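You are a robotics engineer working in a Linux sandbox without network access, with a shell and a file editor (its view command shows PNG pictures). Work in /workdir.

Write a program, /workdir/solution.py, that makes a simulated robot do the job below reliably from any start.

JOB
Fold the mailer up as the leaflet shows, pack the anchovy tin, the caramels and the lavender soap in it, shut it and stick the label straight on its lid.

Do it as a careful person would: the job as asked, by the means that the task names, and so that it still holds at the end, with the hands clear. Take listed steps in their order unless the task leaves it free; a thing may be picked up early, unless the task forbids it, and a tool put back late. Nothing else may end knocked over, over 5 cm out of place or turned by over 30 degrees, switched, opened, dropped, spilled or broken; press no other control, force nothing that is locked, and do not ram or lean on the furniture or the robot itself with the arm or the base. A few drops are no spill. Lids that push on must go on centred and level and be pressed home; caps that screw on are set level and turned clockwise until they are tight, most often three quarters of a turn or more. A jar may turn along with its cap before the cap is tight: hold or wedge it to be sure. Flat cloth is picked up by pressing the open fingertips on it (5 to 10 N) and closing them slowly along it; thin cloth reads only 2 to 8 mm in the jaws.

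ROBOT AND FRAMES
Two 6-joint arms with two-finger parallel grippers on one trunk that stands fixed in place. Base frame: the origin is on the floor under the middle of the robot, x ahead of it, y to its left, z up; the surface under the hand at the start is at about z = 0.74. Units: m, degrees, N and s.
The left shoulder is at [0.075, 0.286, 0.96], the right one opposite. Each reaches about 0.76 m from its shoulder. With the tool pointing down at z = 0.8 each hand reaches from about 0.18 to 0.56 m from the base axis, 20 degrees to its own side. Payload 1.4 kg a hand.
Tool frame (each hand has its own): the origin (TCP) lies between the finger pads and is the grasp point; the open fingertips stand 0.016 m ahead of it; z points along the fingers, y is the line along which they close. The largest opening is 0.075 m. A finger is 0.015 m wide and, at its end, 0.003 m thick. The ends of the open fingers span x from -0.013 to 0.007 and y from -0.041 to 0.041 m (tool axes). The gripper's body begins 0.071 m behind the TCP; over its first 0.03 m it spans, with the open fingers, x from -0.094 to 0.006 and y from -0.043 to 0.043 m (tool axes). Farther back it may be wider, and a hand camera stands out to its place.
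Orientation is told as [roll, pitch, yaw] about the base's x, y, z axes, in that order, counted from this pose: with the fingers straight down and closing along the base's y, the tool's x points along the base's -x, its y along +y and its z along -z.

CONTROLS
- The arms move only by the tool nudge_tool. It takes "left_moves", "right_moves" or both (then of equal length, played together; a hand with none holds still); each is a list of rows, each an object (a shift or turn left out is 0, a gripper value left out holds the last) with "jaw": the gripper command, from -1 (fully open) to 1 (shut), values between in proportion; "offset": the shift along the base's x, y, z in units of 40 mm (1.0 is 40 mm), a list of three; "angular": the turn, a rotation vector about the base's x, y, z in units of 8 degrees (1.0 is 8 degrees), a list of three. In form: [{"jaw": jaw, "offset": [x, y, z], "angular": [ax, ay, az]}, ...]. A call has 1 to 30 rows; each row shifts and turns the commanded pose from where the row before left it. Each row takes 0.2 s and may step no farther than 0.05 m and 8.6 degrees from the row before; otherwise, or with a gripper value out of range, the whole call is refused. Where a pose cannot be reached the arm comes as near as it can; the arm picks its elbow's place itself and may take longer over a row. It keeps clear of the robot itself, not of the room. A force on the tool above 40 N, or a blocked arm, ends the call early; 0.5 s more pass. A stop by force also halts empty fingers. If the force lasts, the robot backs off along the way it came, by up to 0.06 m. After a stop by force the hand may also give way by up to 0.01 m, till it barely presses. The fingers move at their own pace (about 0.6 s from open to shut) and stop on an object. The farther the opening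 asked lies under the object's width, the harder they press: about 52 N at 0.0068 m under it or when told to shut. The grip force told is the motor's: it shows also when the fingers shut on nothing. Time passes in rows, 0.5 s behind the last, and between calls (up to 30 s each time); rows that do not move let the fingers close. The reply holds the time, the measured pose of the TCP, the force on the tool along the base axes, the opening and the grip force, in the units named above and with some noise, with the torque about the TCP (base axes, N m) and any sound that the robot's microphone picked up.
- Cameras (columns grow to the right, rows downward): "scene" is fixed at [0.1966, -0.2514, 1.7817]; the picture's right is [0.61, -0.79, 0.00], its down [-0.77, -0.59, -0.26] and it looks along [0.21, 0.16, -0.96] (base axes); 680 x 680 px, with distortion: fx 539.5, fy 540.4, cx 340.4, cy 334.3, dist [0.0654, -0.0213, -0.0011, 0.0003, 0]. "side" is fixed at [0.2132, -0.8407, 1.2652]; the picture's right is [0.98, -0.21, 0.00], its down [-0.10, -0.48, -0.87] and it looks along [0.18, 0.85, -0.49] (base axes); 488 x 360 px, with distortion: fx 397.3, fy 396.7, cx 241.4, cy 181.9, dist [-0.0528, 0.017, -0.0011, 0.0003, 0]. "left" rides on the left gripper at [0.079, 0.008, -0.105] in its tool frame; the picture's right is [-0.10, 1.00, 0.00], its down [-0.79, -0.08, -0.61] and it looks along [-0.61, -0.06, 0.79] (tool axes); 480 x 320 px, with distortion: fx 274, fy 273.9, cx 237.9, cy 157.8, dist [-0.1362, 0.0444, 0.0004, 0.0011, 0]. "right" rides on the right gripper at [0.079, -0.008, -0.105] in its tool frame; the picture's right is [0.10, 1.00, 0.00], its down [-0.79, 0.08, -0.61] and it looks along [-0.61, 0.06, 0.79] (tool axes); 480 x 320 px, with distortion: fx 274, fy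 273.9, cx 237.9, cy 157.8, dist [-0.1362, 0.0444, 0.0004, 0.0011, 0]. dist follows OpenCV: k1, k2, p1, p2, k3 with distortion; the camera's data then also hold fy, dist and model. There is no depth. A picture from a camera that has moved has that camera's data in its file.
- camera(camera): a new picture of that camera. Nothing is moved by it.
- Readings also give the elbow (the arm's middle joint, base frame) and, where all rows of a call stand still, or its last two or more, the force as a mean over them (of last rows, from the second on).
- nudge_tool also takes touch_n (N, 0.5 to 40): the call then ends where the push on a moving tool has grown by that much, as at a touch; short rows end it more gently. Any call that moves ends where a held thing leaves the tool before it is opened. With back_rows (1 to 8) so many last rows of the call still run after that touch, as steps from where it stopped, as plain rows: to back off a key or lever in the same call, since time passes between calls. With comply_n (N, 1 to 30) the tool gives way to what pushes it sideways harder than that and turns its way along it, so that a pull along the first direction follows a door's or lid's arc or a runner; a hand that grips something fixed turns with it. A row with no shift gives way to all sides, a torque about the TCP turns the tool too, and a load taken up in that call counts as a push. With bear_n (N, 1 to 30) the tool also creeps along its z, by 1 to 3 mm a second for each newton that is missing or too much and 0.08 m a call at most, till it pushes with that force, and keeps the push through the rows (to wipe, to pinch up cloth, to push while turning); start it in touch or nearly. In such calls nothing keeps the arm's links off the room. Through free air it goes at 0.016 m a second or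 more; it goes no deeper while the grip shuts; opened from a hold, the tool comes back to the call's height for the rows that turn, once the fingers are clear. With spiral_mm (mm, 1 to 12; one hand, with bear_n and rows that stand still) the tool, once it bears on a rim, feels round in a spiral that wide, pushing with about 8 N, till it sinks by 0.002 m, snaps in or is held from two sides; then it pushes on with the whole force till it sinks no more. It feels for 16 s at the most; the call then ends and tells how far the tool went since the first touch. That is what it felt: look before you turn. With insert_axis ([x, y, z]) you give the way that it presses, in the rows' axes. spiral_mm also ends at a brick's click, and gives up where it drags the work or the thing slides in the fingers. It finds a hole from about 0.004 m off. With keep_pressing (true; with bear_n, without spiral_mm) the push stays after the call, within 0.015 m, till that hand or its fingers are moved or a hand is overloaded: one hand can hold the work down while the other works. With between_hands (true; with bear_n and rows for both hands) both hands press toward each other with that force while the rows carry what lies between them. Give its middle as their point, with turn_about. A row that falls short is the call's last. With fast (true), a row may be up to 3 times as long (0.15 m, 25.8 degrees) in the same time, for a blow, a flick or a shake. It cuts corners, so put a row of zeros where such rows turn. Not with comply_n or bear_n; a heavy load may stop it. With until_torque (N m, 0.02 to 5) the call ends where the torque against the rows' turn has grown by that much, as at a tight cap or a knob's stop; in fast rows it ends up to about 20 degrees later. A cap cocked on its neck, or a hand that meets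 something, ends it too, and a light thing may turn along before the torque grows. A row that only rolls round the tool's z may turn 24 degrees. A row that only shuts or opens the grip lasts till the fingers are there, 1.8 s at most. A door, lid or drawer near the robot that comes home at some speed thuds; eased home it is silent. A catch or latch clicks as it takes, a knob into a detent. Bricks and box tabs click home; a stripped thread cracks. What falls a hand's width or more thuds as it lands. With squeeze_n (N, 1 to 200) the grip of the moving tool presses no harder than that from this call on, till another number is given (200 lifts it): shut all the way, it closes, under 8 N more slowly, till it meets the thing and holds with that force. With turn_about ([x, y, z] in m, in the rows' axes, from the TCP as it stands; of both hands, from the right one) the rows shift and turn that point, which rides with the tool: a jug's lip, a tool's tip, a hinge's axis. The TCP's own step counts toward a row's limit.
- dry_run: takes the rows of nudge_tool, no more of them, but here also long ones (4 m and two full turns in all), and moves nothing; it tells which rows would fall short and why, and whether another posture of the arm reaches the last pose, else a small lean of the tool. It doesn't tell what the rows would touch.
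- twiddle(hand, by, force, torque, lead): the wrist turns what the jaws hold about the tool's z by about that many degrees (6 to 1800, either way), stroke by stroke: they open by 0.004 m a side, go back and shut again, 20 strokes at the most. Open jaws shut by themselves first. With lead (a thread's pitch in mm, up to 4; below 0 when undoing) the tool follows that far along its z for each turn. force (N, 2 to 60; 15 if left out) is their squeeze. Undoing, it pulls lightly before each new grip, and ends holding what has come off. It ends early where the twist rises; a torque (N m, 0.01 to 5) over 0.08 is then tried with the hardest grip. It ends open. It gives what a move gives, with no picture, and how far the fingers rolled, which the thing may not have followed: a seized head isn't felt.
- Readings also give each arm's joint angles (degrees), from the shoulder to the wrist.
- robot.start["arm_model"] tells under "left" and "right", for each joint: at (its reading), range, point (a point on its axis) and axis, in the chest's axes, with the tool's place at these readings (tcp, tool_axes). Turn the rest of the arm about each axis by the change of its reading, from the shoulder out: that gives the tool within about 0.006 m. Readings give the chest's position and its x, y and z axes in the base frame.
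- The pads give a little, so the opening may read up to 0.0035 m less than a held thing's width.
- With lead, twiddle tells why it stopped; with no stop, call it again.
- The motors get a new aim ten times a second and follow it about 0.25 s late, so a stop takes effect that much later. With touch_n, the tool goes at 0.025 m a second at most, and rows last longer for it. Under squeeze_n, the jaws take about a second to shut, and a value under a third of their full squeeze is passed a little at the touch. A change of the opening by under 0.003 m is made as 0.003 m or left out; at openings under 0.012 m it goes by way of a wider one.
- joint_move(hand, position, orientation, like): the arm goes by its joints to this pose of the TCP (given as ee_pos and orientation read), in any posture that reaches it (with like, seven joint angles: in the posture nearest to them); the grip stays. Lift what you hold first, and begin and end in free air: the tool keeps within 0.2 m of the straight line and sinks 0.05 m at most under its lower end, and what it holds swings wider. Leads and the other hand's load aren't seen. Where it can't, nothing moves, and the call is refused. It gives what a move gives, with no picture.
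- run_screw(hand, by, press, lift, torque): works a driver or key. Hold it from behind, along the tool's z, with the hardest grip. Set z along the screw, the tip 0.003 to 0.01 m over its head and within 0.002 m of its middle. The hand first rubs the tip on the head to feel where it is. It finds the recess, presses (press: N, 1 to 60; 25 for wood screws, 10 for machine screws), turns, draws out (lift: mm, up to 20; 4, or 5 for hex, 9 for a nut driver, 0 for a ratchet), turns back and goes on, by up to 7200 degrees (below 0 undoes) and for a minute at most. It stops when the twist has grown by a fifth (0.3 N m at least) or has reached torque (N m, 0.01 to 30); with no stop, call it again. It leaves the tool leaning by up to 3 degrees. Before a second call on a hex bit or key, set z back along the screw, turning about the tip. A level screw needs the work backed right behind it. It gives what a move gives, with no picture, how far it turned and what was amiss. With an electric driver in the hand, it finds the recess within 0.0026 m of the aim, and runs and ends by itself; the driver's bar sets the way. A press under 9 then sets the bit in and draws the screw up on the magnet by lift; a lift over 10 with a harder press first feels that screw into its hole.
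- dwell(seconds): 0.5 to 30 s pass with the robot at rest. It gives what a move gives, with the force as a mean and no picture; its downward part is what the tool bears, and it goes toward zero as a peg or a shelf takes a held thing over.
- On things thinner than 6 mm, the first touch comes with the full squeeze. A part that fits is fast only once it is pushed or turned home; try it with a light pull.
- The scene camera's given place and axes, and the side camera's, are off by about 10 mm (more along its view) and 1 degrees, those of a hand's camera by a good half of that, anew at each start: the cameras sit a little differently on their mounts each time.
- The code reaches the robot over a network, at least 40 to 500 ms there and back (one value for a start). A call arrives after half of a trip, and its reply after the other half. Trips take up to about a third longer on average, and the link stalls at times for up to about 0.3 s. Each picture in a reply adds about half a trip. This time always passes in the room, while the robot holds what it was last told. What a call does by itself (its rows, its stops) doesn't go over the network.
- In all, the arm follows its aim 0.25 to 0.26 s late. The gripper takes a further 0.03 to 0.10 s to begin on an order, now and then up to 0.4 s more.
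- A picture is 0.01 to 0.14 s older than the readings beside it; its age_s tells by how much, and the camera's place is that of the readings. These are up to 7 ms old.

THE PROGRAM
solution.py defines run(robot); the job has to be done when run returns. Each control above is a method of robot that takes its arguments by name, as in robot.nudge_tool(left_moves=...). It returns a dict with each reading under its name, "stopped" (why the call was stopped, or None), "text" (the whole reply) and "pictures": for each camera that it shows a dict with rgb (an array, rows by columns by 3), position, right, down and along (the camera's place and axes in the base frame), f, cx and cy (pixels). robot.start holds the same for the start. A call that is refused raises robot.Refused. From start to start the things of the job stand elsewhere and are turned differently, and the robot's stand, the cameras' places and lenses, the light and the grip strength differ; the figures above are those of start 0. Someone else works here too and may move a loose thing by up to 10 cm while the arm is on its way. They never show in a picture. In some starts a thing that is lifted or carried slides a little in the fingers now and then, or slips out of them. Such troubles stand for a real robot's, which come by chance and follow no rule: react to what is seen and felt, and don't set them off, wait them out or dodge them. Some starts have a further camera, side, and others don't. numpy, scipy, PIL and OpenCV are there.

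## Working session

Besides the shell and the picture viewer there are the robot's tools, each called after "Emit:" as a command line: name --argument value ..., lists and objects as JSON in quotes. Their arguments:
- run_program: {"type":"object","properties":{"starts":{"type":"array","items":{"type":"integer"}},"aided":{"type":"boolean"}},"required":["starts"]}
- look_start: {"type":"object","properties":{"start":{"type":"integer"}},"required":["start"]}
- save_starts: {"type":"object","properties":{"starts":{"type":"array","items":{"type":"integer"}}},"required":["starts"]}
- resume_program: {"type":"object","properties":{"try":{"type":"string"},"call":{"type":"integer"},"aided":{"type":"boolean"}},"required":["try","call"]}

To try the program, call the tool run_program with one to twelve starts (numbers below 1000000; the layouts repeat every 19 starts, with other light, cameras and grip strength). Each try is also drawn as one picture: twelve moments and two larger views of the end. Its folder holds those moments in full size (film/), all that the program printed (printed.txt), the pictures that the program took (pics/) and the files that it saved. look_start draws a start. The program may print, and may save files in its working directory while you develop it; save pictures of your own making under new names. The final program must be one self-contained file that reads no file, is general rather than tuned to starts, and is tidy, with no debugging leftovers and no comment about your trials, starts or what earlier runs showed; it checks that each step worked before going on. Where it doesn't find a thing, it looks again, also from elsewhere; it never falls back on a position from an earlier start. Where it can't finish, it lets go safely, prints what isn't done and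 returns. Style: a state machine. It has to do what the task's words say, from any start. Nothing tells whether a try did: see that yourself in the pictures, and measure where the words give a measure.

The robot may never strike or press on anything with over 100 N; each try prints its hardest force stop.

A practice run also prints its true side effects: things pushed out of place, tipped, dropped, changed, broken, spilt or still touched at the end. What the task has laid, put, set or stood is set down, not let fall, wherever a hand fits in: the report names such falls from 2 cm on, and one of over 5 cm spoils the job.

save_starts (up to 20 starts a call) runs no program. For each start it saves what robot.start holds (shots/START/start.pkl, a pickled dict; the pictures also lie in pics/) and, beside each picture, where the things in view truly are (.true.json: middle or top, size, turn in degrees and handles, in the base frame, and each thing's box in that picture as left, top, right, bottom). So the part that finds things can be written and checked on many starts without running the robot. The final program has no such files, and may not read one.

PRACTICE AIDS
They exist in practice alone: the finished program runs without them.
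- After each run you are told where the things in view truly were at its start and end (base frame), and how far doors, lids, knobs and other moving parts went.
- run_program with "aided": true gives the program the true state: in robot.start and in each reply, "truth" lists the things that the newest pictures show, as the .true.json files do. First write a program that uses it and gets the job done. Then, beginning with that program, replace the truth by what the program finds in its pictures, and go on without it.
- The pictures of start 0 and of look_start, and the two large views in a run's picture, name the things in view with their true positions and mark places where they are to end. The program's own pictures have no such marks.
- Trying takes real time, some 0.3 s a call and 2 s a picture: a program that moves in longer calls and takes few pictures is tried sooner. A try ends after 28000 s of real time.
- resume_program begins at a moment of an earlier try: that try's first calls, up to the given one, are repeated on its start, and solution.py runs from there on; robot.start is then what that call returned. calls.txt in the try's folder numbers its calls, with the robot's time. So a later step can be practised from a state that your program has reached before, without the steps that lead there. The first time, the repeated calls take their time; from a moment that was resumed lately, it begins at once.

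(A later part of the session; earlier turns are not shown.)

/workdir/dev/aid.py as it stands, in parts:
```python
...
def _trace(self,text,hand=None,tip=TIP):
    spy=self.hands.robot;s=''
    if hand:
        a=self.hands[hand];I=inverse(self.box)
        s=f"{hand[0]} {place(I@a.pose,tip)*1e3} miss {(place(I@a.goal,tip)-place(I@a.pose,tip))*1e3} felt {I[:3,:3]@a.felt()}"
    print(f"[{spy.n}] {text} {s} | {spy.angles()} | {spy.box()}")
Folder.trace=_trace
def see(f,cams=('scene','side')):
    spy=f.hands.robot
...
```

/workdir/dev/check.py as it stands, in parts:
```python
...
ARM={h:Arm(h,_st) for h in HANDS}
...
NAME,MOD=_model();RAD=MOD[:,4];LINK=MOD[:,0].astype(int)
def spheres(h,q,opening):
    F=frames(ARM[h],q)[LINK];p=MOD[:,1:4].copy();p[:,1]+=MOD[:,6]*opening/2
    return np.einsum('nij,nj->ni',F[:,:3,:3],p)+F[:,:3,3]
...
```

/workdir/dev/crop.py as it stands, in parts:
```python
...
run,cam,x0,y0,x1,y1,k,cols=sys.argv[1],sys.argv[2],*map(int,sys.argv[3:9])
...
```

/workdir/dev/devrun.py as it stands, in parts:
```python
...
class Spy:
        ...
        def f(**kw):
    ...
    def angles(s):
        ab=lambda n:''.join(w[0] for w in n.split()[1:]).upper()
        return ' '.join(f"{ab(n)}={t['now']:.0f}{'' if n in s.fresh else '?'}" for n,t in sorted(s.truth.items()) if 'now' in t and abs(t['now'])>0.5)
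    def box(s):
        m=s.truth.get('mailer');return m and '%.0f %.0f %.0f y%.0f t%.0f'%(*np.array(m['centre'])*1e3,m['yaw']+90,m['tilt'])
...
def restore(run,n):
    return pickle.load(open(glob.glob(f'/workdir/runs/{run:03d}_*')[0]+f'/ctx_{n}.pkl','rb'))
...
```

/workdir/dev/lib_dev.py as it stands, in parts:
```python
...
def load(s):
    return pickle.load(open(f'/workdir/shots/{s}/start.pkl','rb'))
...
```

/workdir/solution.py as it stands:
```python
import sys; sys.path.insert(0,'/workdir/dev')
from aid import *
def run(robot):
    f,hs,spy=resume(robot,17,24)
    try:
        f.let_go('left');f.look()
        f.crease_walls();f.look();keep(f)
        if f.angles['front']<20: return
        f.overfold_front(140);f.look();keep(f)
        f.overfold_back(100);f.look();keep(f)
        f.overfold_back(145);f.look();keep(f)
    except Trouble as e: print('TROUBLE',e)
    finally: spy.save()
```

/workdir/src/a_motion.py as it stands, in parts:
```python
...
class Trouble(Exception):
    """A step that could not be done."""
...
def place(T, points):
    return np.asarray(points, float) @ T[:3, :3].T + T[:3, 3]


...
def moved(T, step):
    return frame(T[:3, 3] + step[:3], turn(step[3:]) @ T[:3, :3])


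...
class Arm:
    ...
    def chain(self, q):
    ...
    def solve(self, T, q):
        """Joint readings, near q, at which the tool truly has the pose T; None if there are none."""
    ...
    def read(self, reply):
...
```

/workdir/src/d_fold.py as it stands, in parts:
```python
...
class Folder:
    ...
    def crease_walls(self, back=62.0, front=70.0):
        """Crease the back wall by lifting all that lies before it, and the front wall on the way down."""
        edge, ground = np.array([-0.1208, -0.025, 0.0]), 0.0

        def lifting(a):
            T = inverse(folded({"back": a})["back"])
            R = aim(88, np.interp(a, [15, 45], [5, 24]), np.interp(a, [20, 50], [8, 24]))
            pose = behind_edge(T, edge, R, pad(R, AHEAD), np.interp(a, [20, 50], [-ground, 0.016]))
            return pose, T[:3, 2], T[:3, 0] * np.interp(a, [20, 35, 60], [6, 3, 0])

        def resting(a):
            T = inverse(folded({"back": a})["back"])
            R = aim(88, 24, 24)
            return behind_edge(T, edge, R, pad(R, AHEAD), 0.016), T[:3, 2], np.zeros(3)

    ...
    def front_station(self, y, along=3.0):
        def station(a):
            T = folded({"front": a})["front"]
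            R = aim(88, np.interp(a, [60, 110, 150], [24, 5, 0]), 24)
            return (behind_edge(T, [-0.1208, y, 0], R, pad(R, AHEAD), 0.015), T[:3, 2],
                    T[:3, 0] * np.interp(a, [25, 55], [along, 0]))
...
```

```bash
cd /workdir; ls runs/028_start5/pics | head -40; cat dev/crop.py; python3 - <<'E'
import pickle,numpy as np
L=pickle.load(open('/workdir/runs/028_start5/log.pkl','rb'))
for e in L:
    if 39<=e['n']<=46:
        r=e['r'];t={x['name']:x for x in r.get('truth',[])}
        print(e['n'],r['right_ee_pos'],r['right_orientation'],r['right_ft_force'],r['left_ee_pos'],r['left_ft_force'],list(r['pictures']),{k[7:]:v.get('now') for k,v in t.items() if 'now' in v and v['now']}, t.get('mailer',{}).get('centre'),t.get('mailer',{}).get('tilt'))
E
```

```text
039_scene.json
039_scene.png
040_side.json
040_side.png
048_scene.json
048_scene.png
049_side.json
049_side.png
110_scene.json
110_scene.png
111_side.json
111_side.png
import sys,glob,cv2,numpy as np
run,cam,x0,y0,x1,y1,k,cols=sys.argv[1],sys.argv[2],*map(int,sys.argv[3:9])
fs=sorted(glob.glob(glob.glob(f'/workdir/runs/{int(run):03d}_*')[0]+f'/pics/*_{cam}.png'));ims=[]
for f in fs:
    im=cv2.resize(cv2.imread(f)[y0:y1,x0:x1],None,fx=k,fy=k,interpolation=cv2.INTER_CUBIC);cv2.putText(im,f[-len(cam)-8:-len(cam)-5],(3,16),0,.55,(0,0,255),2);ims.append(im)
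while len(ims)%cols: ims.append(ims[0]*0)
cv2.imwrite('/workdir/pics/m.png',np.vstack([np.hstack(ims[i:i+cols]) for i in range(0,len(ims),cols)]))
39 [0.2785, -0.0372, 0.7589] [-3.5, -5.9, 79.9] [-2.0, -0.6, 7.9] [0.468, 0.0012, 0.7572] [0.0, 1.8, 21.5] [] {} [0.377, -0.011, 0.742] 0
40 [0.2787, -0.0369, 0.7591] [-3.3, -6.1, 80.0] [-3.0, -0.1, 1.2] [0.468, 0.0011, 0.7572] [-0.6, 2.0, 22.4] [] {} [0.377, -0.011, 0.742] 0
41 [0.2935, -0.0372, 0.7592] [-4.3, -6.3, 79.9] [-8.2, -5.1, 1.9] [0.468, 0.0011, 0.7572] [-0.4, 0.8, 21.5] [] {} [0.377, -0.011, 0.742] 0
42 [0.2943, -0.0368, 0.7595] [-4.4, -6.4, 79.9] [-10.1, -2.6, 2.6] [0.4678, 0.001, 0.7571] [-2.9, 1.0, 22.5] [] {} [0.377, -0.011, 0.742] 0
43 [0.2945, -0.0366, 0.7596] [-4.4, -6.4, 79.9] [-9.4, -3.1, 0.8] [0.4679, 0.001, 0.7571] [-2.7, 2.1, 22.5] [] {} [0.377, -0.011, 0.742] 0
44 [0.2949, -0.0364, 0.7611] [-4.4, -6.5, 79.9] [-5.8, 1.4, -4.3] [0.4679, 0.001, 0.7571] [-2.6, 2.3, 22.8] [] {} [0.377, -0.011, 0.742] 0
45 [0.3228, -0.0332, 0.7736] [-10.1, -8.4, 80.0] [0.1, 1.5, -4.1] [0.4678, 0.001, 0.7572] [-3.4, 2.4, 22.3] [] {} [0.377, -0.011, 0.742] 0
46 [0.3244, -0.0318, 0.7774] [-10.4, -8.9, 80.1] [-1.4, -0.2, -4.0] [0.4679, 0.001, 0.7572] [-2.7, 2.1, 22.3] [] {} [0.377, -0.011, 0.742] 0
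```

```bash
cd /workdir; python3 - <<'E'
import pickle,numpy as np
for run,a,b in (('027',38,56),('026',39,46),('025',39,46)):
  L=pickle.load(open(f'/workdir/runs/{run}_start5/log.pkl','rb'));print(run)
  for e in L:
    if a<=e['n']<=b:
        r=e['r'];t={x['name']:x for x in r.get('truth',[])}
        print(e['n'],r['right_ee_pos'],r['right_orientation'],r['right_ft_force'],r['right_opening'],len(t),{k[7:]:v.get('now') for k,v in t.items() if 'now' in v and v['now']}, t.get('mailer',{}).get('centre'),t.get('mailer',{}).get('tilt'))
L=pickle.load(open(f'/workdir/runs/028_start5/log.pkl','rb'))
for e in L:
    if e['n'] in (37,44):
        print([ (x['name'],x.get('now')) for x in e['r']['truth']]); print(e['r']['text'][:1500])
E
```

```text
027
38 [0.2817, -0.0406, 0.7662] [-4.3, -8.3, 81.9] [-0.1, 0.4, 4.3] 0.075 16 {} [0.377, -0.011, 0.741] 0
39 [0.2805, -0.0427, 0.759] [-3.8, -7.7, 82.0] [-1.5, -0.4, 7.1] 0.075 16 {} [0.377, -0.011, 0.741] 0
40 [0.2924, -0.0426, 0.759] [-4.2, -7.8, 81.6] [-6.5, -2.3, 3.3] 0.075 16 {} [0.377, -0.011, 0.741] 0
41 [0.2922, -0.0427, 0.7589] [-4.2, -7.8, 81.7] [-5.4, -3.3, 4.8] 0.075 16 {} [0.377, -0.011, 0.741] 0
42 [0.2934, -0.0425, 0.7591] [-4.4, -7.9, 81.7] [-8.6, -2.7, 4.5] 0.075 16 {} [0.377, -0.011, 0.741] 0
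43 [0.2935, -0.0423, 0.7593] [-4.4, -7.9, 81.7] [-7.8, -1.9, 1.9] 0.075 16 {} [0.377, -0.011, 0.741] 0
44 [0.2937, -0.0416, 0.7599] [-4.4, -8.1, 81.6] [-5.7, 0.6, -4.4] 0.075 16 {'front wall': 0.1} [0.377, -0.011, 0.741] 0
45 [0.2938, -0.0417, 0.7623] [-4.4, -8.1, 81.6] [-5.5, 1.4, -4.7] 0.075 16 {'front wall': 2.2} [0.377, -0.011, 0.741] 0
46 [0.2939, -0.0419, 0.7665] [-4.5, -8.2, 81.7] [-5.7, 0.0, -5.5] 0.075 16 {'front wall': 6.0} [0.377, -0.011, 0.741] 0
47 [0.2782, -0.0398, 0.7747] [-5.3, -7.5, 81.7] [4.2, 4.2, -2.2] 0.075 16 {'front wall': 0.3} [0.377, -0.011, 0.741] 0
48 [0.2783, -0.0435, 0.7642] [-4.4, -5.1, 81.8] [-0.5, -0.8, 3.1] 0.075 16 {'front wall': 0.3} [0.377, -0.011, 0.741] 0
49 [0.2788, -0.0442, 0.7593] [-3.8, -5.1, 82.0] [-3.8, -2.1, 5.1] 0.075 16 {'front wall': 0.3} [0.377, -0.011, 0.741] 0
50 [0.2927, -0.0425, 0.7599] [-4.9, -5.6, 81.7] [-6.7, -3.5, 2.2] 0.075 16 {'front wall': 0.2} [0.377, -0.011, 0.741] 0
51 [0.2924, -0.0425, 0.7598] [-4.8, -5.6, 81.9] [-6.3, -3.8, 1.6] 0.075 16 {'front wall': 0.1} [0.377, -0.011, 0.741] 0
52 [0.2936, -0.0424, 0.7599] [-4.9, -5.7, 81.9] [-9.6, -4.1, 2.1] 0.075 16 {'front wall': 0.1} [0.377, -0.011, 0.741] 0
53 [0.2937, -0.0423, 0.7599] [-4.8, -5.6, 81.9] [-9.3, -1.1, 1.5] 0.075 16 {'front wall': 0.1} [0.377, -0.011, 0.741] 0
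54 [0.294, -0.042, 0.7605] [-4.8, -5.8, 81.8] [-7.2, 0.4, -3.7] 0.075 16 {'front wall': 0.2} [0.377, -0.011, 0.741] 0
55 [0.2941, -0.0418, 0.7631] [-4.8, -5.8, 81.8] [-5.3, 2.9, -4.4] 0.075 16 {'front wall': 2.8} [0.377, -0.011, 0.741] 0
56 [0.2943, -0.0419, 0.7678] [-4.9, -5.9, 81.8] [-5.2, 2.0, -6.3] 0.075 16 {'front wall': 6.7} [0.377, -0.011, 0.741] 0
026
39 [0.2801, -0.036, 0.7587] [-3.4, -6.3, 79.9] [-0.6, -0.1, 7.6] 0.075 16 {} [0.377, -0.011, 0.742] 0
40 [0.2803, -0.0357, 0.7589] [-3.3, -6.4, 80.0] [-3.9, -1.8, 1.8] 0.075 16 {} [0.377, -0.011, 0.742] 0
41 [0.2933, -0.0368, 0.7593] [-4.3, -6.4, 79.9] [-7.4, -4.3, 2.1] 0.075 16 {} [0.377, -0.011, 0.742] 0
42 [0.2943, -0.036, 0.7594] [-4.5, -6.5, 80.0] [-9.0, -2.7, 2.4] 0.075 16 {} [0.377, -0.011, 0.742] 0
43 [0.3158, -0.0334, 0.7732] [-8.5, -8.0, 79.8] [0.0, 1.1, -3.0] 0.075 16 {} [0.377, -0.011, 0.742] 0
44 [0.3247, -0.0305, 0.7817] [-10.5, -9.1, 80.0] [-0.8, -0.3, -3.5] 0.075 16 {} [0.377, -0.011, 0.742] 0
45 [0.3254, -0.0299, 0.7895] [-10.6, -9.3, 80.2] [-1.1, 0.3, -3.6] 0.075 16 {} [0.377, -0.011, 0.742] 0
46 [0.3265, -0.0305, 0.7978] [-10.5, -9.0, 80.2] [-1.3, -0.3, -2.9] 0.075 16 {} [0.377, -0.011, 0.742] 0
025
39 [0.2593, -0.0397, 0.757] [-7.5, -18.8, 79.9] [-1.8, 0.4, 9.9] 0.04 16 {} [0.377, -0.011, 0.742] 0
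40 [0.2617, -0.039, 0.7564] [-5.6, -18.9, 79.1] [-11.8, -3.5, 9.2] 0.0404 16 {} [0.377, -0.011, 0.742] 0
41 [0.2626, -0.0387, 0.7563] [-5.7, -19.0, 79.3] [-13.2, -3.3, 9.7] 0.0408 16 {} [0.377, -0.011, 0.742] 0
42 [0.3093, -0.0296, 0.783] [-15.6, -22.7, 80.4] [0.0, 0.1, -2.5] 0.04 16 {'left back ear': 0.1} [0.378, -0.011, 0.742] 0
43 [0.3127, -0.0301, 0.7905] [-16.8, -22.9, 80.7] [-1.2, 0.3, -4.2] 0.04 16 {'left back ear': 0.1} [0.378, -0.011, 0.742] 0
44 [0.3104, -0.0337, 0.7971] [-16.5, -22.1, 80.8] [-0.5, -0.7, -4.0] 0.04 16 {'left back ear': 0.1} [0.378, -0.011, 0.742] 0
45 [0.3137, -0.0357, 0.8078] [-17.2, -22.9, 80.9] [2.1, 4.8, -2.6] 0.04 16 {'left back ear': 0.1} [0.378, -0.011, 0.742] 0
46 [0.3134, -0.0377, 0.8167] [-17.5, -23.4, 81.0] [2.2, 5.2, -1.4] 0.04 16 {'left back ear': 0.1} [0.378, -0.011, 0.742] 0
[('mailer', None), ('anchovy tin', None), ('mailer inside', None), ('caramels', None), ('lavender soap', None), ('label', None), ('mailer back wall', -0.0), ('mailer front wall', 0.0), ('mailer lid', 0.0), ('mailer left back ear', 0.0), ('mailer right front ear', 0.0), ('mailer left lid wing', 0.0), ('mailer left outer wall', 0.0), ('mailer right back ear', 0.0), ('mailer right outer wall', 0.0), ('mailer left front ear', 0.0)]
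taken
[('mailer', None), ('anchovy tin', None), ('mailer inside', None), ('caramels', None), ('lavender soap', None), ('label', None), ('mailer back wall', 0.0), ('mailer front wall', 0.0), ('mailer lid', 0.0), ('mailer right front ear', 0.0), ('mailer left back ear', 0.0), ('mailer left lid wing', 0.0), ('mailer right outer wall', 0.0), ('mailer left outer wall', 0.0), ('mailer right back ear', 0.0), ('mailer left front ear', 0.0)]
clock: 71.4
left_ee_pos: [0.4679, 0.001, 0.7571]
left_orientation: [-20.1, -35.2, -72.8]
left_ft_force: [-2.6, 2.3, 22.8]
left_wrist_torque: [0.04, 0.01, 0.03]
left_opening: 0.0
left_grip_force: 40.3
left_joint angles: [27.3, 63.4, 0.0, 62.6, 44.1, 51.1, -48.4]
left_elbow: [0.288, 0.1832, 1.0781]
right_ee_pos: [0.2949, -0.0364, 0.7611]
right_orientation: [-4.4, -6.5, 79.9]
right_ft_force: [-5.8, 1.4, -4.3]
right_wrist_torque: [0.02, -0.01, -0.06]
right_opening: 0.075
right_grip_force: 0.1
right_joint angles: [52.1, 35.4, 0.0, 111.0, 25.8, 90.9, -27.6]
right_elbow: [0.1658, -0.164, 1.1751]
right joints allow a turn about the tool's z of: [150.0, -90.0]
chest position: [-0.0005, -0.0001, 0.9599]
chest axes: [[1.0, 0.0, 0.0005], [0.0, 1.0, 0.0], [-0.0005, 0.0, 1.0]]
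```

```bash
cd /workdir; ls runs/028_start5/film; python3 - <<'E'
import cv2,numpy as np
a=cv2.imread('/workdir/runs/028_start5/pics/049_side.png');b=cv2.imread('/workdir/runs/028_start5/pics/048_scene.png')
a=cv2.resize(a[60:330,100:440],None,fx=2.5,fy=2.5,interpolation=cv2.INTER_CUBIC);b=cv2.resize(b[150:487,130:470],None,fx=2,fy=2,interpolation=cv2.INTER_CUBIC)
h=min(a.shape[0],b.shape[0]);cv2.imwrite('/workdir/pics/m.png',np.hstack([a[:h],b[:h]]))
E
```

```text
00_41s.png
01_49s.png
02_57s.png
03_66s.png
04_77s.png
05_83s.png
06_94s.png
07_99s.png
08_118s.png
09_131s.png
10_142s.png
11_150s.png
```

View /workdir/pics/m.png

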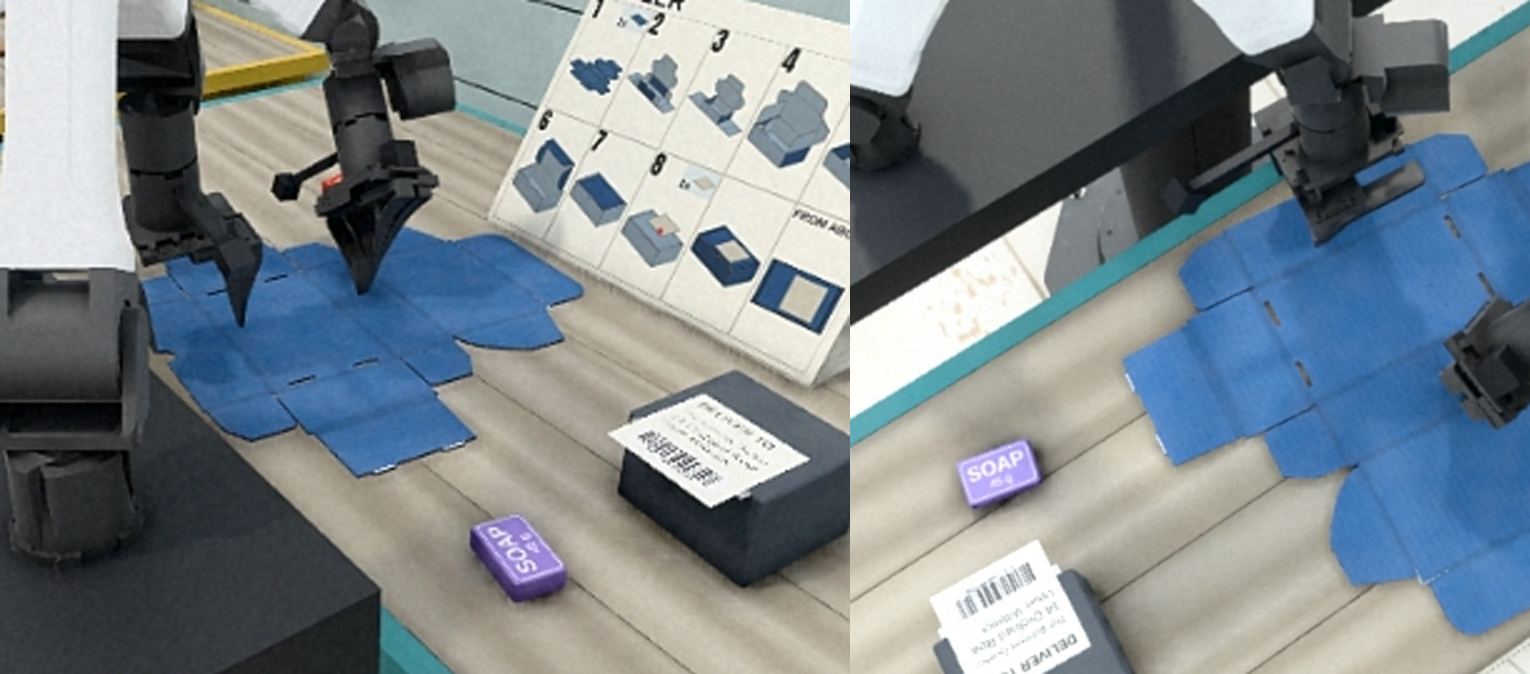

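```bash
cd /workdir; python3 - <<'E'
s=open('src/d_fold.py').read()
s=s.replace("R = aim(88, np.interp(a, [15, 45], [5, 24]), np.interp(a, [20, 50], [8, 24]))","R = aim(90, np.interp(a, [15, 45], [5, 24]), np.interp(a, [25, 55], [0, 24]))")
s=s.replace("aim(88, 24, 24)","aim(90, 24, 24)").replace("R = aim(88, np.interp(a, [60, 110, 150]","R = aim(90, np.interp(a, [60, 110, 150]")
s=s.replace("np.array([-0.1208, -0.025, 0.0]), 0.0","np.array([-0.1208, -0.03, 0.0]), 0.0")
open('src/d_fold.py','w').write(s)
s=open('dev/aid.py').read()
s=s.replace('''    print(f"[{spy.n}] {text} {s} | {spy.angles()} | {spy.box()}")
''','''    print(f"[{spy.n}] {text} {s} | {spy.angles()} | {spy.box()}")
    if hand and text.startswith('swing') and np.linalg.norm(place(a.goal,tip)-place(a.pose,tip))>0.025: raise Trouble('slipped')
''')
open('dev/aid.py','w').write(s)
E
cat dev/t6.py; cat dev/dry.py
```

```text
from dry import *
for pose in ((0.377,-0.011,-7),(0.372,0,5)):
    f,hs=dry(*pose)
    f.crease_walls();f.overfold_front(140);f.overfold_back(100);f.overfold_back(143);hs.report()
"""Runs Folder moves offline and reports the least clearances, line by line of the source."""
from check import *
import inspect,copy
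class Dry(Hands):
    def __init__(s,f=None):
        s.arms={h:copy.deepcopy(ARM[h]) for h in HANDS};s.log={};s.f=f;s.reply={};s.heard='';s.jaw={h:0.075 for h in HANDS};s.things=[]
        for h in HANDS:
            a=s.arms[h];a.q=a.solve(tip_at([0.33,SIDE[h]*0.25,TABLE+0.12],aim(0,5,0)),SEED[h]);a.read_pose=a.chain(a.q)[0];a.restart()
    def call(s,*a,**k): return {'stopped':None,'text':''}
    def send(s,*a,**k): pass
    def picture(s,c): pass
    def grip(s,hand,jaw,**k): s.jaw[hand]=s[hand].opening=(1-jaw)/2*0.075
    def follow(s,paths,jaws=None,rest=0,pushes=None,**k):
        st=[x for x in inspect.stack(0)[1:] if x.function not in ('go','press','<module>')]
        where='/'.join(f'{x.function}:{x.lineno}' if i==0 else x.function for i,x in enumerate(st[::-1]) if '/src/' in x.filename or True)
        st=[x for x in st[::-1] if '/src/' in x.filename];where='/'.join(f'{x.function}:{x.lineno}' for x in st[:1])+''.join('/'+x.function for x in st[1:2])
        for h,j in (jaws or {}).items():
            if j is not None: s.grip(h,j)
        n=max(len(p) for p in paths.values());P={}
        for h,p in paths.items():
            u=(pushes or {}).get(h);u=np.zeros(3) if u is None else np.asarray(u,float);P[h]=u if u.ndim==2 else np.linspace(s[h].push,u,len(p)+1)[1:]
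        for k in range(n):
            for h,p in paths.items():
                if k<len(p):
                    a=s[h];q=a.solve(p[k],a.goal_q);a.goal=p[k];a.push=P[h][k]
                    if q is not None and a.room(q)>-15: a.goal_q=a.q=q
                    else: s.note(where,h[0]+' room',-90,'')
            s.check(where,paths)
    def note(s,where,k,v,w):
        d=s.log.setdefault(where,{})
        if k not in d or v<d[k][0]: d[k]=(v,w)
    def check(s,where,moving):
        f=s.f;S={};C={};B=f.box@(inverse(folded(f.angles)['back']) if f.lifted else np.eye(4));F=folded(f.angles)
        for h in HANDS:
            a=s[h];q=a.q;qc=q+a.levers(q).T@a.push/STIFFNESS;S[h]=spheres(h,q,s.jaw[h]);C[h]=spheres(h,qc,s.jaw[h])
            if h in moving:
                s.note(where,h[0]+' room',min(a.room(q),a.room(qc)+5),'j%d'%np.minimum(q-a.limits[:,0],a.limits[:,1]-q).argmin())
                b=np.minimum(body(S[h]),body(C[h]));s.note(where,h[0]+' robot',b.min()*1e3,NAME[b.argmin()])
                t=np.where((NAME=='tip')|(NAME=='finger'),1,S[h][:,2]-TABLE-RAD);s.note(where,h[0]+' table',t.min()*1e3,NAME[t.argmin()])
            for n,d in panel_gaps(S[h],B,f.angles).items():
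                T=B@F[n]
                if abs(T[2,2]-1)<1e-6 and abs(T[2,3]-TABLE)<1e-6: continue
                for kind,m in (('card',NAME!='tip'),('tip',NAME=='tip')):
                    e=np.where(m,d,1);s.note(where,f'{h[0]} {kind}',e.min()*1e3,f'{NAME[e.argmin()]}/{n}')
        d=np.min([np.linalg.norm(X['left'][:,None]-Y['right'][None],axis=-1) for X in (S,C) for Y in (S,C)],0)-RAD[:,None]-RAD;a,b=np.unravel_index(d.argmin(),d.shape)
        s.note(where,'hands',d.min()*1e3,f'{NAME[a]}/{NAME[b]}')
    def report(s,lim=dict(room=12,robot=25,table=10,card=8,hands=30,tip=-99)):
        for w,d in s.log.items():
            t=[f'{k} {v:.0f} {n}' for k,(v,n) in d.items() if v<lim[k.split()[-1]]]
            if t: print(' ',w,'|',' | '.join(t))
        s.log={}
def dry(x,y,yaw,angles=None):
    hs=Dry();f=hs.f=Folder(hs);f.box=on_table(x,y,yaw);f.angles=dict(angles or {});print('box',x,y,yaw);return f,hs
```

Emit:
resume_program --try "runs/017_start5" --call 24 --aided true

```text
start 5: the program ran to its end; ended at 84 s after 27 calls; force stops 0; side effects: gp box front is still touched; gp box back is still touched; picture: runs/029_start5/film.png
truly, at the start (base frame, m): mailer middle [0.387, -0.059, 0.741], turned -102.0 degrees; anchovy tin middle [0.393, 0.273, 0.749], turned -74.0 degrees; mailer inside top [0.391, -0.06, 0.743], turned -102.0 degrees; caramels middle [0.613, 0.199, 0.749], turned 107.0 degrees; lavender soap middle [0.326, -0.37, 0.749], turned 77.0 degrees; label middle [0.448, -0.416, 0.815], turned -95.0 degrees; mailer left front ear middle [0.326, 0.078, 0.741], turned to -0.0 degrees (shut 90.0, open 0.0); mailer front wall middle [0.299, -0.04, 0.741], turned to 0.0 degrees (shut 90.0, open 0.0); mailer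 left outer wall middle [0.415, 0.068, 0.741], turned to -0.0 degrees (shut 90.0, open 0.0); mailer right front ear middle [0.274, -0.159, 0.741], turned to -0.0 degrees (shut 90.0, open 0.0); mailer left wall top middle [0.422, 0.102, 0.741], turned to 0.0 degrees (shut 90.0, open 0.0); mailer right outer wall middle [0.359, -0.186, 0.741], turned to -0.0 degrees (shut 90.0, open 0.0); mailer right wall top middle [0.352, -0.22, 0.741], turned to 0.0 degrees (shut 90.0, open 0.0); mailer left inner wall middle [0.429, 0.135, 0.741], turned to 0.0 degrees (shut 90.0, open 0.0); mailer right inner wall middle [0.345, -0.254, 0.741], turned to 0.0 degrees (shut 90.0, open 0.0); mailer right back ear middle [0.448, -0.197, 0.741], turned to 0.0 degrees (shut 90.0, open 0.0)
truly, at the end (base frame, m): mailer middle [0.378, -0.011, 0.748], turned -97.0 degrees; anchovy tin middle [0.393, 0.273, 0.749], turned -74.0 degrees; mailer inside top [0.382, -0.011, 0.749], turned -97.0 degrees; caramels middle [0.613, 0.199, 0.749], turned 107.0 degrees; lavender soap middle [0.326, -0.37, 0.749], turned 77.0 degrees; label middle [0.448, -0.416, 0.815], turned -95.0 degrees; mailer back wall middle [0.467, -0.022, 0.741], turned to 6.7 degrees (shut 90.0, open 0.0); mailer front wall middle [0.289, 0.0, 0.76], turned to 2.2 degrees (shut 90.0, open 0.0); mailer right front ear middle [0.275, -0.12, 0.76], turned to 0.0 degrees (shut 90.0, open 0.0); mailer lid middle [0.556, -0.033, 0.742], turned to 0.0 degrees (shut 90.0, open 0.0); mailer left back ear middle [0.481, 0.099, 0.742], turned to 0.0 degrees (shut 90.0, open 0.0); mailer left lid wing middle [0.57, 0.077, 0.742], turned to 0.0 degrees (shut 90.0, open 0.0); mailer right outer wall middle [0.362, -0.14, 0.749],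 turned to 1.1 degrees (shut 90.0, open 0.0); mailer left outer wall middle [0.394, 0.118, 0.749], turned to 1.2 degrees (shut 90.0, open 0.0); mailer right back ear middle [0.451, -0.142, 0.742], turned to 0.0 degrees (shut 90.0, open 0.0); mailer left front ear middle [0.305, 0.12, 0.76], turned to 0.0 degrees (shut 90.0, open 0.0)
truly, parts that move: mailer left front ear turns from 90 (shut) to 0 (open) degrees: -0 at the start, -0 to -0 on the way, 0 at the end; mailer front wall turns from 90 (shut) to 0 (open) degrees: 0 at the start, 0 to 2.2 on the way, 2.2 at the end; mailer left outer wall turns from 90 (shut) to 0 (open) degrees: -0 at the start, -0 to 1.2 on the way, 1.2 at the end; mailer right front ear turns from 90 (shut) to 0 (open) degrees: -0 at the start, -0 to -0 on the way, 0 at the end; mailer left wall top turns from 90 (shut) to 0 (open) degrees: 0 at the start, 0 to 0 on the way, -0 at the end; mailer right outer wall turns from 90 (shut) to 0 (open) degrees: -0 at the start, -0 to 1.1 on the way, 1.1 at the end; mailer right wall top turns from 90 (shut) to 0 (open) degrees: 0 at the start, 0 to 0 on the way, -0 at the end; mailer left inner wall turns from 90 (shut) to 0 (open) degrees: 0 at the start, 0 to 0 on the way, -0 at the end
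[29] see  |  | 377 -11 741 y-7 t0
[37] see  |  | 377 -11 742 y-7 t0
[39] down r [-134.8  -31.8    0.4] miss [ 5.   1.8 -0.4] felt [ 0.7  0.1 -2.9] |  | 377 -11 742 y-7 t0
[42] edge r [-117.9  -31.5    0.5] miss [-2.9  1.5 -0.1] felt [ 5.4  0.3 -2.1] |  | 377 -11 742 y-7 t0
[44] swing 1 force 0.5 r [-117.8  -31.2    1.2] miss [-3.   1.2  3.3] felt [5.3 0.3 1.6] |  | 377 -11 742 y-7 t0
[45] swing 3 force 0.5 r [-117.5  -31.1    3.9] miss [-3.2  1.1  4.8] felt [5.3 0.4 2.2] | BW=1 | 377 -11 742 y-7 t1
[46] swing 4 force 0.5 r [-117.5  -31.3    8.1] miss [-3.   1.3  4.8] felt [5.3 0.4 2. ] | BW=2 | 377 -11 744 y-7 t2
[47] swing 7 force 1.0 r [-117.2  -31.3   16.5] miss [-2.6  1.3  4.4] felt [5.5 0.4 2. ] | BW=4 FW=1 LOW=1 ROW=1 | 378 -11 746 y-7 t4
[48] swing 9 force 1.2 r [-116.   -31.2   23.7] miss [-2.8  1.2  5.3] felt [5.4 0.3 2.6] | BW=6 FW=2 LOW=1 ROW=1 | 378 -11 748 y-7 t6
[49] swing 12 force 1.4 r [-115.8  -31.3   24. ] miss [-1.5  1.3 12.9] felt [5.5 0.3 6.8] | BW=7 FW=2 LOW=1 ROW=1 | 378 -11 748 y-7 t7
[50] swing 14 force 2.1 r [-116.   -31.2   24.6] miss [ 0.4  1.2 20.2] felt [ 5.7  0.2 11.2] | BW=7 FW=2 LOW=1 ROW=1 | 378 -11 748 y-7 t7
   [51] >> right hand out of reach, approached as far as the arm can: row 1 (row 1: the arm would meet the other arm; short by 0.004 m and 0.0 degrees)
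TROUBLE an arm fell short of its path
```

```bash
cd /workdir; python3 - <<'E'
import pickle,numpy as np
L=pickle.load(open(f'/workdir/runs/029_start5/log.pkl','rb'))
for e in L:
    if e['n'] in (48,49,50,51):
        r=e['r'];print(e['n'],r['stopped'],[k for k in r if k not in('pictures','truth','text') and not k.startswith(('left','right'))]); print('\n'.join(l for l in r['text'].split('\n') if not l.startswith(('chest','left_w','left_op','left_g','right_op','right_g'))))
        print([np.round(np.array(m['offset'])*40,1).tolist() for m in e['kw']['right_moves']])
E
```

```text
48 None ['stopped', 'clock', 'chest position', 'chest axes']
clock: 79.0
left_ee_pos: [0.4699, 0.0004, 0.757]
left_orientation: [-19.6, -35.6, -72.9]
left_ft_force: [-1.4, 0.7, 21.4]
left_joint angles: [27.2, 63.3, 0.0, 62.8, 43.4, 51.2, -48.3]
left_elbow: [0.2871, 0.1829, 1.0791]
right_ee_pos: [0.2964, -0.0404, 0.7839]
right_orientation: [-5.3, 2.7, 81.7]
right_ft_force: [-5.0, 1.3, -4.6]
right_wrist_torque: [0.12, 0.07, -0.04]
right_joint angles: [53.8, 37.9, 0.0, 101.4, 40.5, 95.9, -27.9]
right_elbow: [0.1682, -0.153, 1.1679]
right joints allow a turn about the tool's z of: [150.0, -90.0]
[[0.3, -0.1, 1.7], [0.1, -0.1, 1.3], [0.1, -0.1, 1.3], [0.1, -0.1, 1.3], [0.2, -0.1, 1.2], [0.2, -0.1, 1.2]]
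49 None ['stopped', 'clock', 'chest position', 'chest axes']
clock: 81.0
left_ee_pos: [0.4699, 0.0004, 0.757]
left_orientation: [-19.7, -35.6, -72.9]
left_ft_force: [-1.3, 1.7, 21.3]
left_joint angles: [27.2, 63.3, 0.0, 62.8, 43.4, 51.2, -48.3]
left_elbow: [0.2871, 0.1829, 1.0791]
right_ee_pos: [0.2965, -0.0405, 0.7842]
right_orientation: [-5.3, 2.7, 81.6]
right_ft_force: [-6.9, 1.0, -4.3]
right_wrist_torque: [0.03, 0.02, -0.04]
right_joint angles: [53.8, 37.9, 0.0, 101.4, 40.6, 95.9, -27.9]
right_elbow: [0.1682, -0.153, 1.1679]
right joints allow a turn about the tool's z of: [150.0, -90.0]
[[0.4, -0.1, 1.8], [0.2, -0.1, 1.2], [0.2, -0.1, 1.2], [0.2, -0.1, 1.2], [0.2, -0.1, 1.2], [0.2, -0.1, 1.2]]
50 None ['stopped', 'clock', 'chest position', 'chest axes']
clock: 82.9
left_ee_pos: [0.4699, 0.0004, 0.757]
left_orientation: [-19.7, -35.6, -72.9]
left_ft_force: [-1.2, 1.4, 20.6]
left_joint angles: [27.2, 63.3, 0.0, 62.8, 43.4, 51.1, -48.3]
left_elbow: [0.2871, 0.1829, 1.0791]
right_ee_pos: [0.2963, -0.0404, 0.7848]
right_orientation: [-5.2, 2.7, 81.6]
right_ft_force: [-6.9, 1.1, -3.9]
right_wrist_torque: [0.06, 0.01, -0.04]
right_joint angles: [53.8, 37.9, 0.0, 101.3, 40.7, 95.9, -27.9]
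right_elbow: [0.1682, -0.153, 1.1679]
right joints allow a turn about the tool's z of: [150.0, -90.0]
[[1.0, -0.1, 2.6], [0.3, -0.1, 1.2], [0.3, -0.1, 1.2], [0.3, -0.1, 1.2], [0.3, -0.1, 1.2], [0.3, -0.1, 1.2]]
51 None ['stopped', 'clock', 'chest position', 'chest axes']
clock: 83.9
left_ee_pos: [0.4699, 0.0004, 0.757]
left_orientation: [-19.7, -35.6, -72.9]
left_ft_force: [-2.0, 2.0, 22.0]
left_joint angles: [27.2, 63.3, 0.0, 62.8, 43.4, 51.1, -48.3]
left_elbow: [0.288, 0.1831, 1.079]
right_ee_pos: [0.2963, -0.0404, 0.7849]
right_orientation: [-5.2, 2.7, 81.6]
right_ft_force: [-6.3, 1.7, -4.0]
right_wrist_torque: [0.04, -0.02, -0.06]
right_joint angles: [53.8, 37.9, 0.0, 101.3, 40.8, 95.9, -27.9]
right_elbow: [0.167, -0.153, 1.1681]
right hand out of reach, approached as far as the arm can: row 1 (row 1: the arm would meet the other arm; short by 0.004 m and 0.0 degrees)
right joints allow a turn about the tool's z of: [150.0, -90.0]
[[1.6, -0.1, 3.4], [1.0, -0.7, 1.7], [-1.7, -0.0, 0.8], [-1.6, 0.1, 0.8], [-1.5, 0.2, 0.8], [-1.4, 0.2, 0.9]]
```

```bash
cd /workdir; cat dev/check.py; cat dev/coll.py; grep -l "dry_run" runs/*/solution.py; python3 - <<'E'
import pickle
s=pickle.load(open('/workdir/shots/5/start.pkl','rb'))
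import pprint; pprint.pprint(s['arm_model']['right'],width=200)
E
```

```text
"""Offline clearance checks."""
from devrun import *
from sol import *
_st=pickle.load(open('/workdir/shots/5/start.pkl','rb'))
ARM={h:Arm(h,_st) for h in HANDS}
SEED={'right':np.radians([30,35,85,45,90,20]),'left':np.radians([-30,35,85,45,90,-20])}
def frames(arm,q):
    T,p,a=arm.chain(q)
    d=p[3]-p[2];d=d-a[3]*(d@a[3]);d=turn(a[3]*np.arctan2(0.06,0.245))@unit(d)
    return np.array([frame(p[3],np.c_[d,a[3],np.cross(d,a[3])]),frame(p[3],np.c_[-a[4],a[3],np.cross(-a[4],a[3])]),frame(p[5],np.c_[-a[4],np.cross(a[5],-a[4]),a[5]]),T])
def _model():
    M=[('fore',0,x,0,0,.03,0,0) for x in (-.18,-.13,-.085,-.04)]
    M+=[('j4',1,0,.012,0,.033,1,0),('l4',1,.03,0,-.04,.03,0,0),('j5',1,.04,0,-.074,.033,0,0),('l5',2,0,0,-.03,.03,0,0),('wrist',3,-.044,0,-.14,.031,0,0),('wrist',3,-.044,0,-.11,.031,0,0)]
    M+=[('body',3,x,y,-.086,.015,1,0) for x in (-.08,-.056,-.032,-.009) for y in (.01,.029)]+[('rail',3,-.085,.035,-.105,.016,1,0),('rail',3,-.044,.04,-.1,.014,1,0)]
    M+=[('cam',3,.088,0,-.115,.025,0,0),('stalk',3,.04,0,-.125,.012,0,0)]
    for z,t in ((-.06,.024),(-.045,.017),(-.03,.011),(-.018,.008),(-.008,.006),(0.002,.0045),(.010,.0035)):
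        r=max(t/2,.003);back=np.interp(z,[-.058,-.03,.016],[-.094,-.047,-.005])+r*1.3
        for x in np.linspace(.007-r,min(back,.007-r),int((.007-back)/max(1.5*r,.008))+2): M.append(('finger' if z<-.01 else 'tip',3,x,t-r,z,r,1,1))
    M+=[(m[0],m[1],m[2],-m[3],m[4],m[5],m[6],-m[7]) for m in M if m[6]]
    return np.array([m[0] for m in M]),np.array([m[1:] for m in M])
NAME,MOD=_model();RAD=MOD[:,4];LINK=MOD[:,0].astype(int)
def spheres(h,q,opening):
    F=frames(ARM[h],q)[LINK];p=MOD[:,1:4].copy();p[:,1]+=MOD[:,6]*opening/2
    return np.einsum('nij,nj->ni',F[:,:3,:3],p)+F[:,:3,3]
def body(S):
    e=np.stack([S[:,0]-0.16,np.maximum(S[:,2]-0.865,0.79-S[:,2])],-1)
    d=np.linalg.norm(np.maximum(e,0),axis=-1)+np.minimum(e.max(-1),0)
    sh=np.linalg.norm(np.c_[S[:,0]-0.065,abs(S[:,1])-0.3,np.maximum(S[:,2]-0.96,0)],axis=1)-0.055
    return np.minimum(d,sh)-RAD
def poly_dist(P,poly):
    a=poly;b=np.roll(poly,-1,0);d=b-a;v=P[:,None,:2]-a
    t=np.clip((v*d).sum(-1)/(d*d).sum(-1),0,1);e=np.linalg.norm(v-t[...,None]*d,axis=-1).min(1)
    c=((a[:,1]>P[:,1,None])!=(b[:,1]>P[:,1,None]))&(v[...,0]<d[:,0]*v[...,1]/np.where(d[:,1]==0,1e-9,d[:,1]))
    return np.hypot(np.where(c.sum(1)%2,0,e),P[:,2]-CARD/2)-CARD/2
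def panel_gaps(S,B,angles):
    T=folded(angles);return {n:poly_dist(place(inverse(B@T[n]),S),PANELS[n][3])-RAD for n in PANELS}
def clear(B,angles,poses,openings=None,touch=None,seeds=None,push=None):
    """poses: hand -> pose in the box frame. Returns dict of margins (mm / deg) with names."""
    out={};S={};C={}
    for h,P in poses.items():
        q=ARM[h].solve(B@P,(seeds or SEED)[h]);room=ARM[h].room(q)
        out[h[0]+' room']=(room,'' if q is None else 'j%d'%np.minimum(q-ARM[h].limits[:,0],ARM[h].limits[:,1]-q).argmin())
        if q is None: continue
        if seeds: seeds[h]=q
        S[h]=spheres(h,q,(openings or {}).get(h,0));qc=q+ARM[h].levers(q).T@(B[:3,:3]@np.array((push or {}).get(h,[0,0,0.])))/STIFFNESS;C[h]=spheres(h,qc,(openings or {}).get(h,0));b=np.minimum(body(S[h]),body(C[h]));out[h[0]+' room']=(min(room,ARM[h].room(qc)+5),out[h[0]+' room'][1]);out[h[0]+' robot']=(b.min()*1e3,NAME[b.argmin()])
        t=np.where(MOD[:,3]*(LINK==3)+(LINK!=3)*-1>-0.035,1,S[h][:,2]-TABLE-RAD);out[h[0]+' table']=(t.min()*1e3,NAME[t.argmin()])
        best=(999,'')
        for n,d in panel_gaps(S[h],B,angles).items():
            if n in (touch or {}).get(h,()): d=np.where((NAME=='tip')|(NAME=='finger'),1,d)
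            elif abs(folded(angles)[n][2,2]-1)<1e-6 and abs(folded(angles)[n][2,3])<1e-6: continue
            best=min(best,(d.min()*1e3,f'{NAME[d.argmin()]}/{n}'))
        out[h[0]+' card']=best
    if len(S)==2:
        d=np.min([np.linalg.norm(X['left'][:,None]-Y['right'][None],axis=-1) for X in (S,C) for Y in (S,C)],0)-RAD[:,None]-RAD;a,b=np.unravel_index(d.argmin(),d.shape)
        out['hands']=(d.min()*1e3,f'{NAME[a]}/{NAME[b]}')
    return out
def report(title,frames_):
    """frames_: list of clear() results; prints the worst of each."""
    worst={}
    for k,f in enumerate(frames_):
        for n,(v,w) in f.items():
            if n not in worst or v<worst[n][0]: worst[n]=(v,w,k)
    print(title,'|',' | '.join(f'{n} {v:.0f} {w}@{k}' for n,(v,w,k) in worst.items() if v<(25 if 'room' in n or 'table' in n else 40)))
from devrun import *
from sol import *
import re,collections
st=pickle.load(open('/workdir/shots/5/start.pkl','rb'))
A={h:Arm(h,st) for h in HANDS}
D=pickle.load(open('/workdir/runs/016_start5/dry.pkl','rb'))
def frames(arm,q):
    T,p,a=arm.chain(q)
    d=p[3]-p[2];d=d-a[3]*(d@a[3]);d=turn(a[3]*np.arctan2(0.06,0.245))@unit(d)
    fore=frame(p[3],np.c_[d,a[3],np.cross(d,a[3])])
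    l4=frame(p[3],np.c_[-a[4],a[3],np.cross(-a[4],a[3])])
    l5=frame(p[5],np.c_[-a[4],np.cross(a[5],-a[4]),a[5]])
    return np.array([fore,l4,l5,T])
S_=[];c=collections.Counter()
for d in D:
    m=re.search(r'right hand would fall short.*?\(row (\d+): ([^;]*); short by ([\d.]+)',d['text'])
    why=m.group(2) if m else 'none';c[d['kind'],why]+=1
    k=int(m.group(1))-1 if m else None
    if m and ('meet' not in why or k==0): continue
    kind='hh' if (m and 'other' in why) else 'body' if m else d['kind']
    q=d['qr'][-1] if k is None else (d['qr'][k]+d['qr'][k-1])/2
    S_.append((kind,d['jaw']==OPEN,k is not None,frames(A['left'],d['ql']),frames(A['right'],q)))
print(c)
kind=np.array([s[0]=='hh' for s in S_]);op=np.array([s[1] for s in S_]);hit=np.array([s[2] for s in S_]);FL=np.array([s[3] for s in S_]);FR=np.array([s[4] for s in S_])
# link, x,y,z,r, mirrored, finger
M=[(0,-.18,0,0,.03,0,0),(0,-.13,0,0,.03,0,0),(0,-.085,0,0,.03,0,0),(0,-.04,0,0,.03,0,0),(1,0,.012,0,.033,1,0),(1,.03,0,-.04,.03,0,0),(1,.03,0,-.074,.035,0,0),(2,0,0,-.035,.033,0,0),
   (3,-.044,0,-.14,.033,0,0),(3,-.044,0,-.11,.035,0,0),(3,-.075,.022,-.087,.022,1,0),(3,-.044,.024,-.087,.022,1,0),(3,-.012,.022,-.087,.022,1,0),
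   (3,-.005,.012,-.055,.013,1,1),(3,-.035,.012,-.055,.013,1,1),(3,-.065,.012,-.06,.013,1,1),(3,-.002,.005,-.025,.009,1,1),(3,-.025,.005,-.025,.009,1,1),(3,-.003,.002,0,.009,1,1),(3,.088,0,-.115,.02,0,0),(3,.04,0,-.125,.01,0,0)]
M=np.array(M);link=M[:,0].astype(int)
def spheres(F,m):
    out=[];R=[]
    for s in (1,-1):
        for i in range(len(m)):
            if s<0 and not M[i,5]: continue
            p=np.tile(m[i,:3],(len(F),1));p[:,1]=s*(p[:,1]+0.0375*op*M[i,6])
            f=F[:,link[i]];out.append(np.einsum('nij,nj->ni',f[:,:3,:3],p)+f[:,:3,3]);R.append(m[i,3])
    return np.stack(out,1),np.array(R)
def dist(x):
    m=M[:,1:5]+x[:-3].reshape(-1,4)*0.008*np.c_[np.ones(len(M)),M[:,5],np.ones((len(M),2))]
    L,r=spheres(FL,m);R,_=spheres(FR,m)
    d=(np.linalg.norm(L[:,:,None]-R[:,None],axis=-1)-r[:,None]-r).reshape(len(L),-1).min(1)
    fx,top,bot=np.array([0.16,0.85,0.79])+x[-3:]*0.02
    e=np.stack([R[...,0]-fx,np.maximum(R[...,2]-top,bot-R[...,2])],-1)
    b=(np.linalg.norm(np.maximum(e,0),axis=-1)+np.minimum(e.max(-1),0)-r).min(1)
    return np.where(kind,d,b),m,(fx,top,bot)
def f(x):
    d=dist(x)[0];return np.r_[np.where(hit,d,np.minimum(d,0))/0.004,x]
x=np.zeros(len(M)*4+3);d=dist(x)[0]
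for k in (1,0): print('before',k,np.percentile(d[hit&(kind==k)],[2,10,50,90,98])*1e3)
r=least_squares(f,x,loss='soft_l1',f_scale=2,max_nfev=60);d,m,b=dist(r.x)
for k in (1,0):
  for o in (0,1): print('after',k,o,(hit&(kind==k)&(op==o)).sum(),np.percentile(d[hit&(kind==k)&(op==o)],[2,10,50,90,98])*1e3)
print(np.c_[link,m*1e3,M[:,5:]],np.array(b)*1e3)
runs/003_start5/solution.py
runs/013_start5/solution.py
runs/016_start5/solution.py
runs/024_start5/solution.py
{'at': [25.45, 6.39, 0.0, 93.5, 80.14, 89.37, 25.0],
 'axis': [[0.0, 0.0, 1.0], [-0.4297, 0.903, 0.0], [0.0, 0.0, 0.0], [-0.4297, 0.903, 0.0], [-0.4297, 0.903, 0.0], [-0.903, -0.4297, 0.0004], [-0.005, 0.0097, -0.9999]],
 'point': [[0.06, -0.3, -0.0409], [0.078, -0.2914, 0.0], [0.078, -0.2914, 0.0], [0.1046, -0.2788, 0.2624], [0.3318, -0.1706, 0.2794], [0.3675, -0.1537, 0.2054], [0.3316, -0.1703, 0.1701]],
 'range': [[-148.0, 173.0], [-88.0, 118.0], [0.0, 0.0], [2.0, 175.0], [-88.0, 88.0], [2.0, 178.0], [-118.0, 118.0]],
 'slides': [False, False, False, False, False, False, False],
 'tcp': [0.287, -0.1694, 0.0393],
 'tool_axes': [[-1.0, -0.0079, 0.0049], [-0.0078, 0.9999, 0.0097], [-0.005, 0.0097, -0.9999]]}
```

```bash
cd /workdir/dev; cat > t7.py <<'E'
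from check import *
def cmd_q(run,n,ctx):
    o=restore(*ctx);f=o[0] if isinstance(o,tuple) else None;hs=f.hands if f else o
    C={h:hs[h].command.copy() for h in HANDS}
    L=pickle.load(open(glob.glob(f'/workdir/runs/{run:03d}_*')[0]+'/log.pkl','rb'))
    for e in L:
        if e['n']>n: break
        for h in HANDS:
            for m in e['kw'].get(h+'_moves',[]): C[h]=moved(C[h],np.r_[np.array(m['offset'])*.04,np.radians(np.array(m['angular'])*8)])
        r=e['r']
    return {h:ARM[h].solve(C[h],np.radians(r[h+'_joint angles'])[JOINTS]) for h in HANDS},{h:np.radians(r[h+'_joint angles'])[JOINTS] for h in HANDS}
for run,n in ((29,48),(28,51)):
  for Q in cmd_q(run,n,(17,24)):
    print({h:np.degrees(q) for h,q in Q.items()})
    S={h:spheres(h,Q[h],.075*(h=='right')) for h in HANDS}
    d=np.linalg.norm(S['left'][:,None]-S['right'][None],axis=-1)-RAD[:,None]-RAD;a,b=np.unravel_index(d.argmin(),d.shape);print(d.min(),NAME[a],NAME[b],MOD[a],MOD[b])
    p=ARM['left'].chain(Q['left'])[1];e=np.linalg.norm(S['right']-p[2],axis=1)-RAD;print('elbow',e.min(),NAME[e.argmin()])
E
python3 t7.py
```

```text
{'left': array([ 27.5,  70.9,  66.3,  44.1,  58.4, -50.1]), 'right': array([ 52.3,  35.6,  99.3,  37.7, 100.9, -30.1])}
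0.04739084929786522 fore j5 [ 0.  -0.1  0.   0.   0.   0.   0. ] [ 1.   0.   0.  -0.1  0.   0.   0. ]
elbow 0.11653001687341905 l4
{'left': array([ 27.2,  63.3,  62.8,  43.4,  51.2, -48.3]), 'right': array([ 53.8,  37.9, 101.4,  40.5,  95.9, -27.9])}
0.08021330640689059 body finger [ 3.  -0.  -0.  -0.1  0.   1.   0. ] [ 3.  -0.1 -0.  -0.1  0.   1.  -1. ]
elbow 0.14017769008171932 j4
{'left': array([ 27.5,  71. ,  66.3,  44. ,  58.4, -50.1]), 'right': array([ 51.3,  27.8, 106.7,  31.4,  97.5, -28.8])}
0.0646318646784984 fore rail [ 0.  -0.1  0.   0.   0.   0.   0. ] [ 3.  -0.1 -0.  -0.1  0.   1.   0. ]
elbow 0.12463895540327471 j5
{'left': array([ 27.3,  63.4,  62.5,  44.1,  51. , -48.4]), 'right': array([ 50.7,  29.6, 107.1,  30.7,  96.4, -29.4])}
0.057294963001866 rail finger [ 3.  -0.  -0.  -0.1  0.   1.   0. ] [ 3.  -0.1 -0.  -0.1  0.   1.  -1. ]
elbow 0.1535768436555484 j5
```

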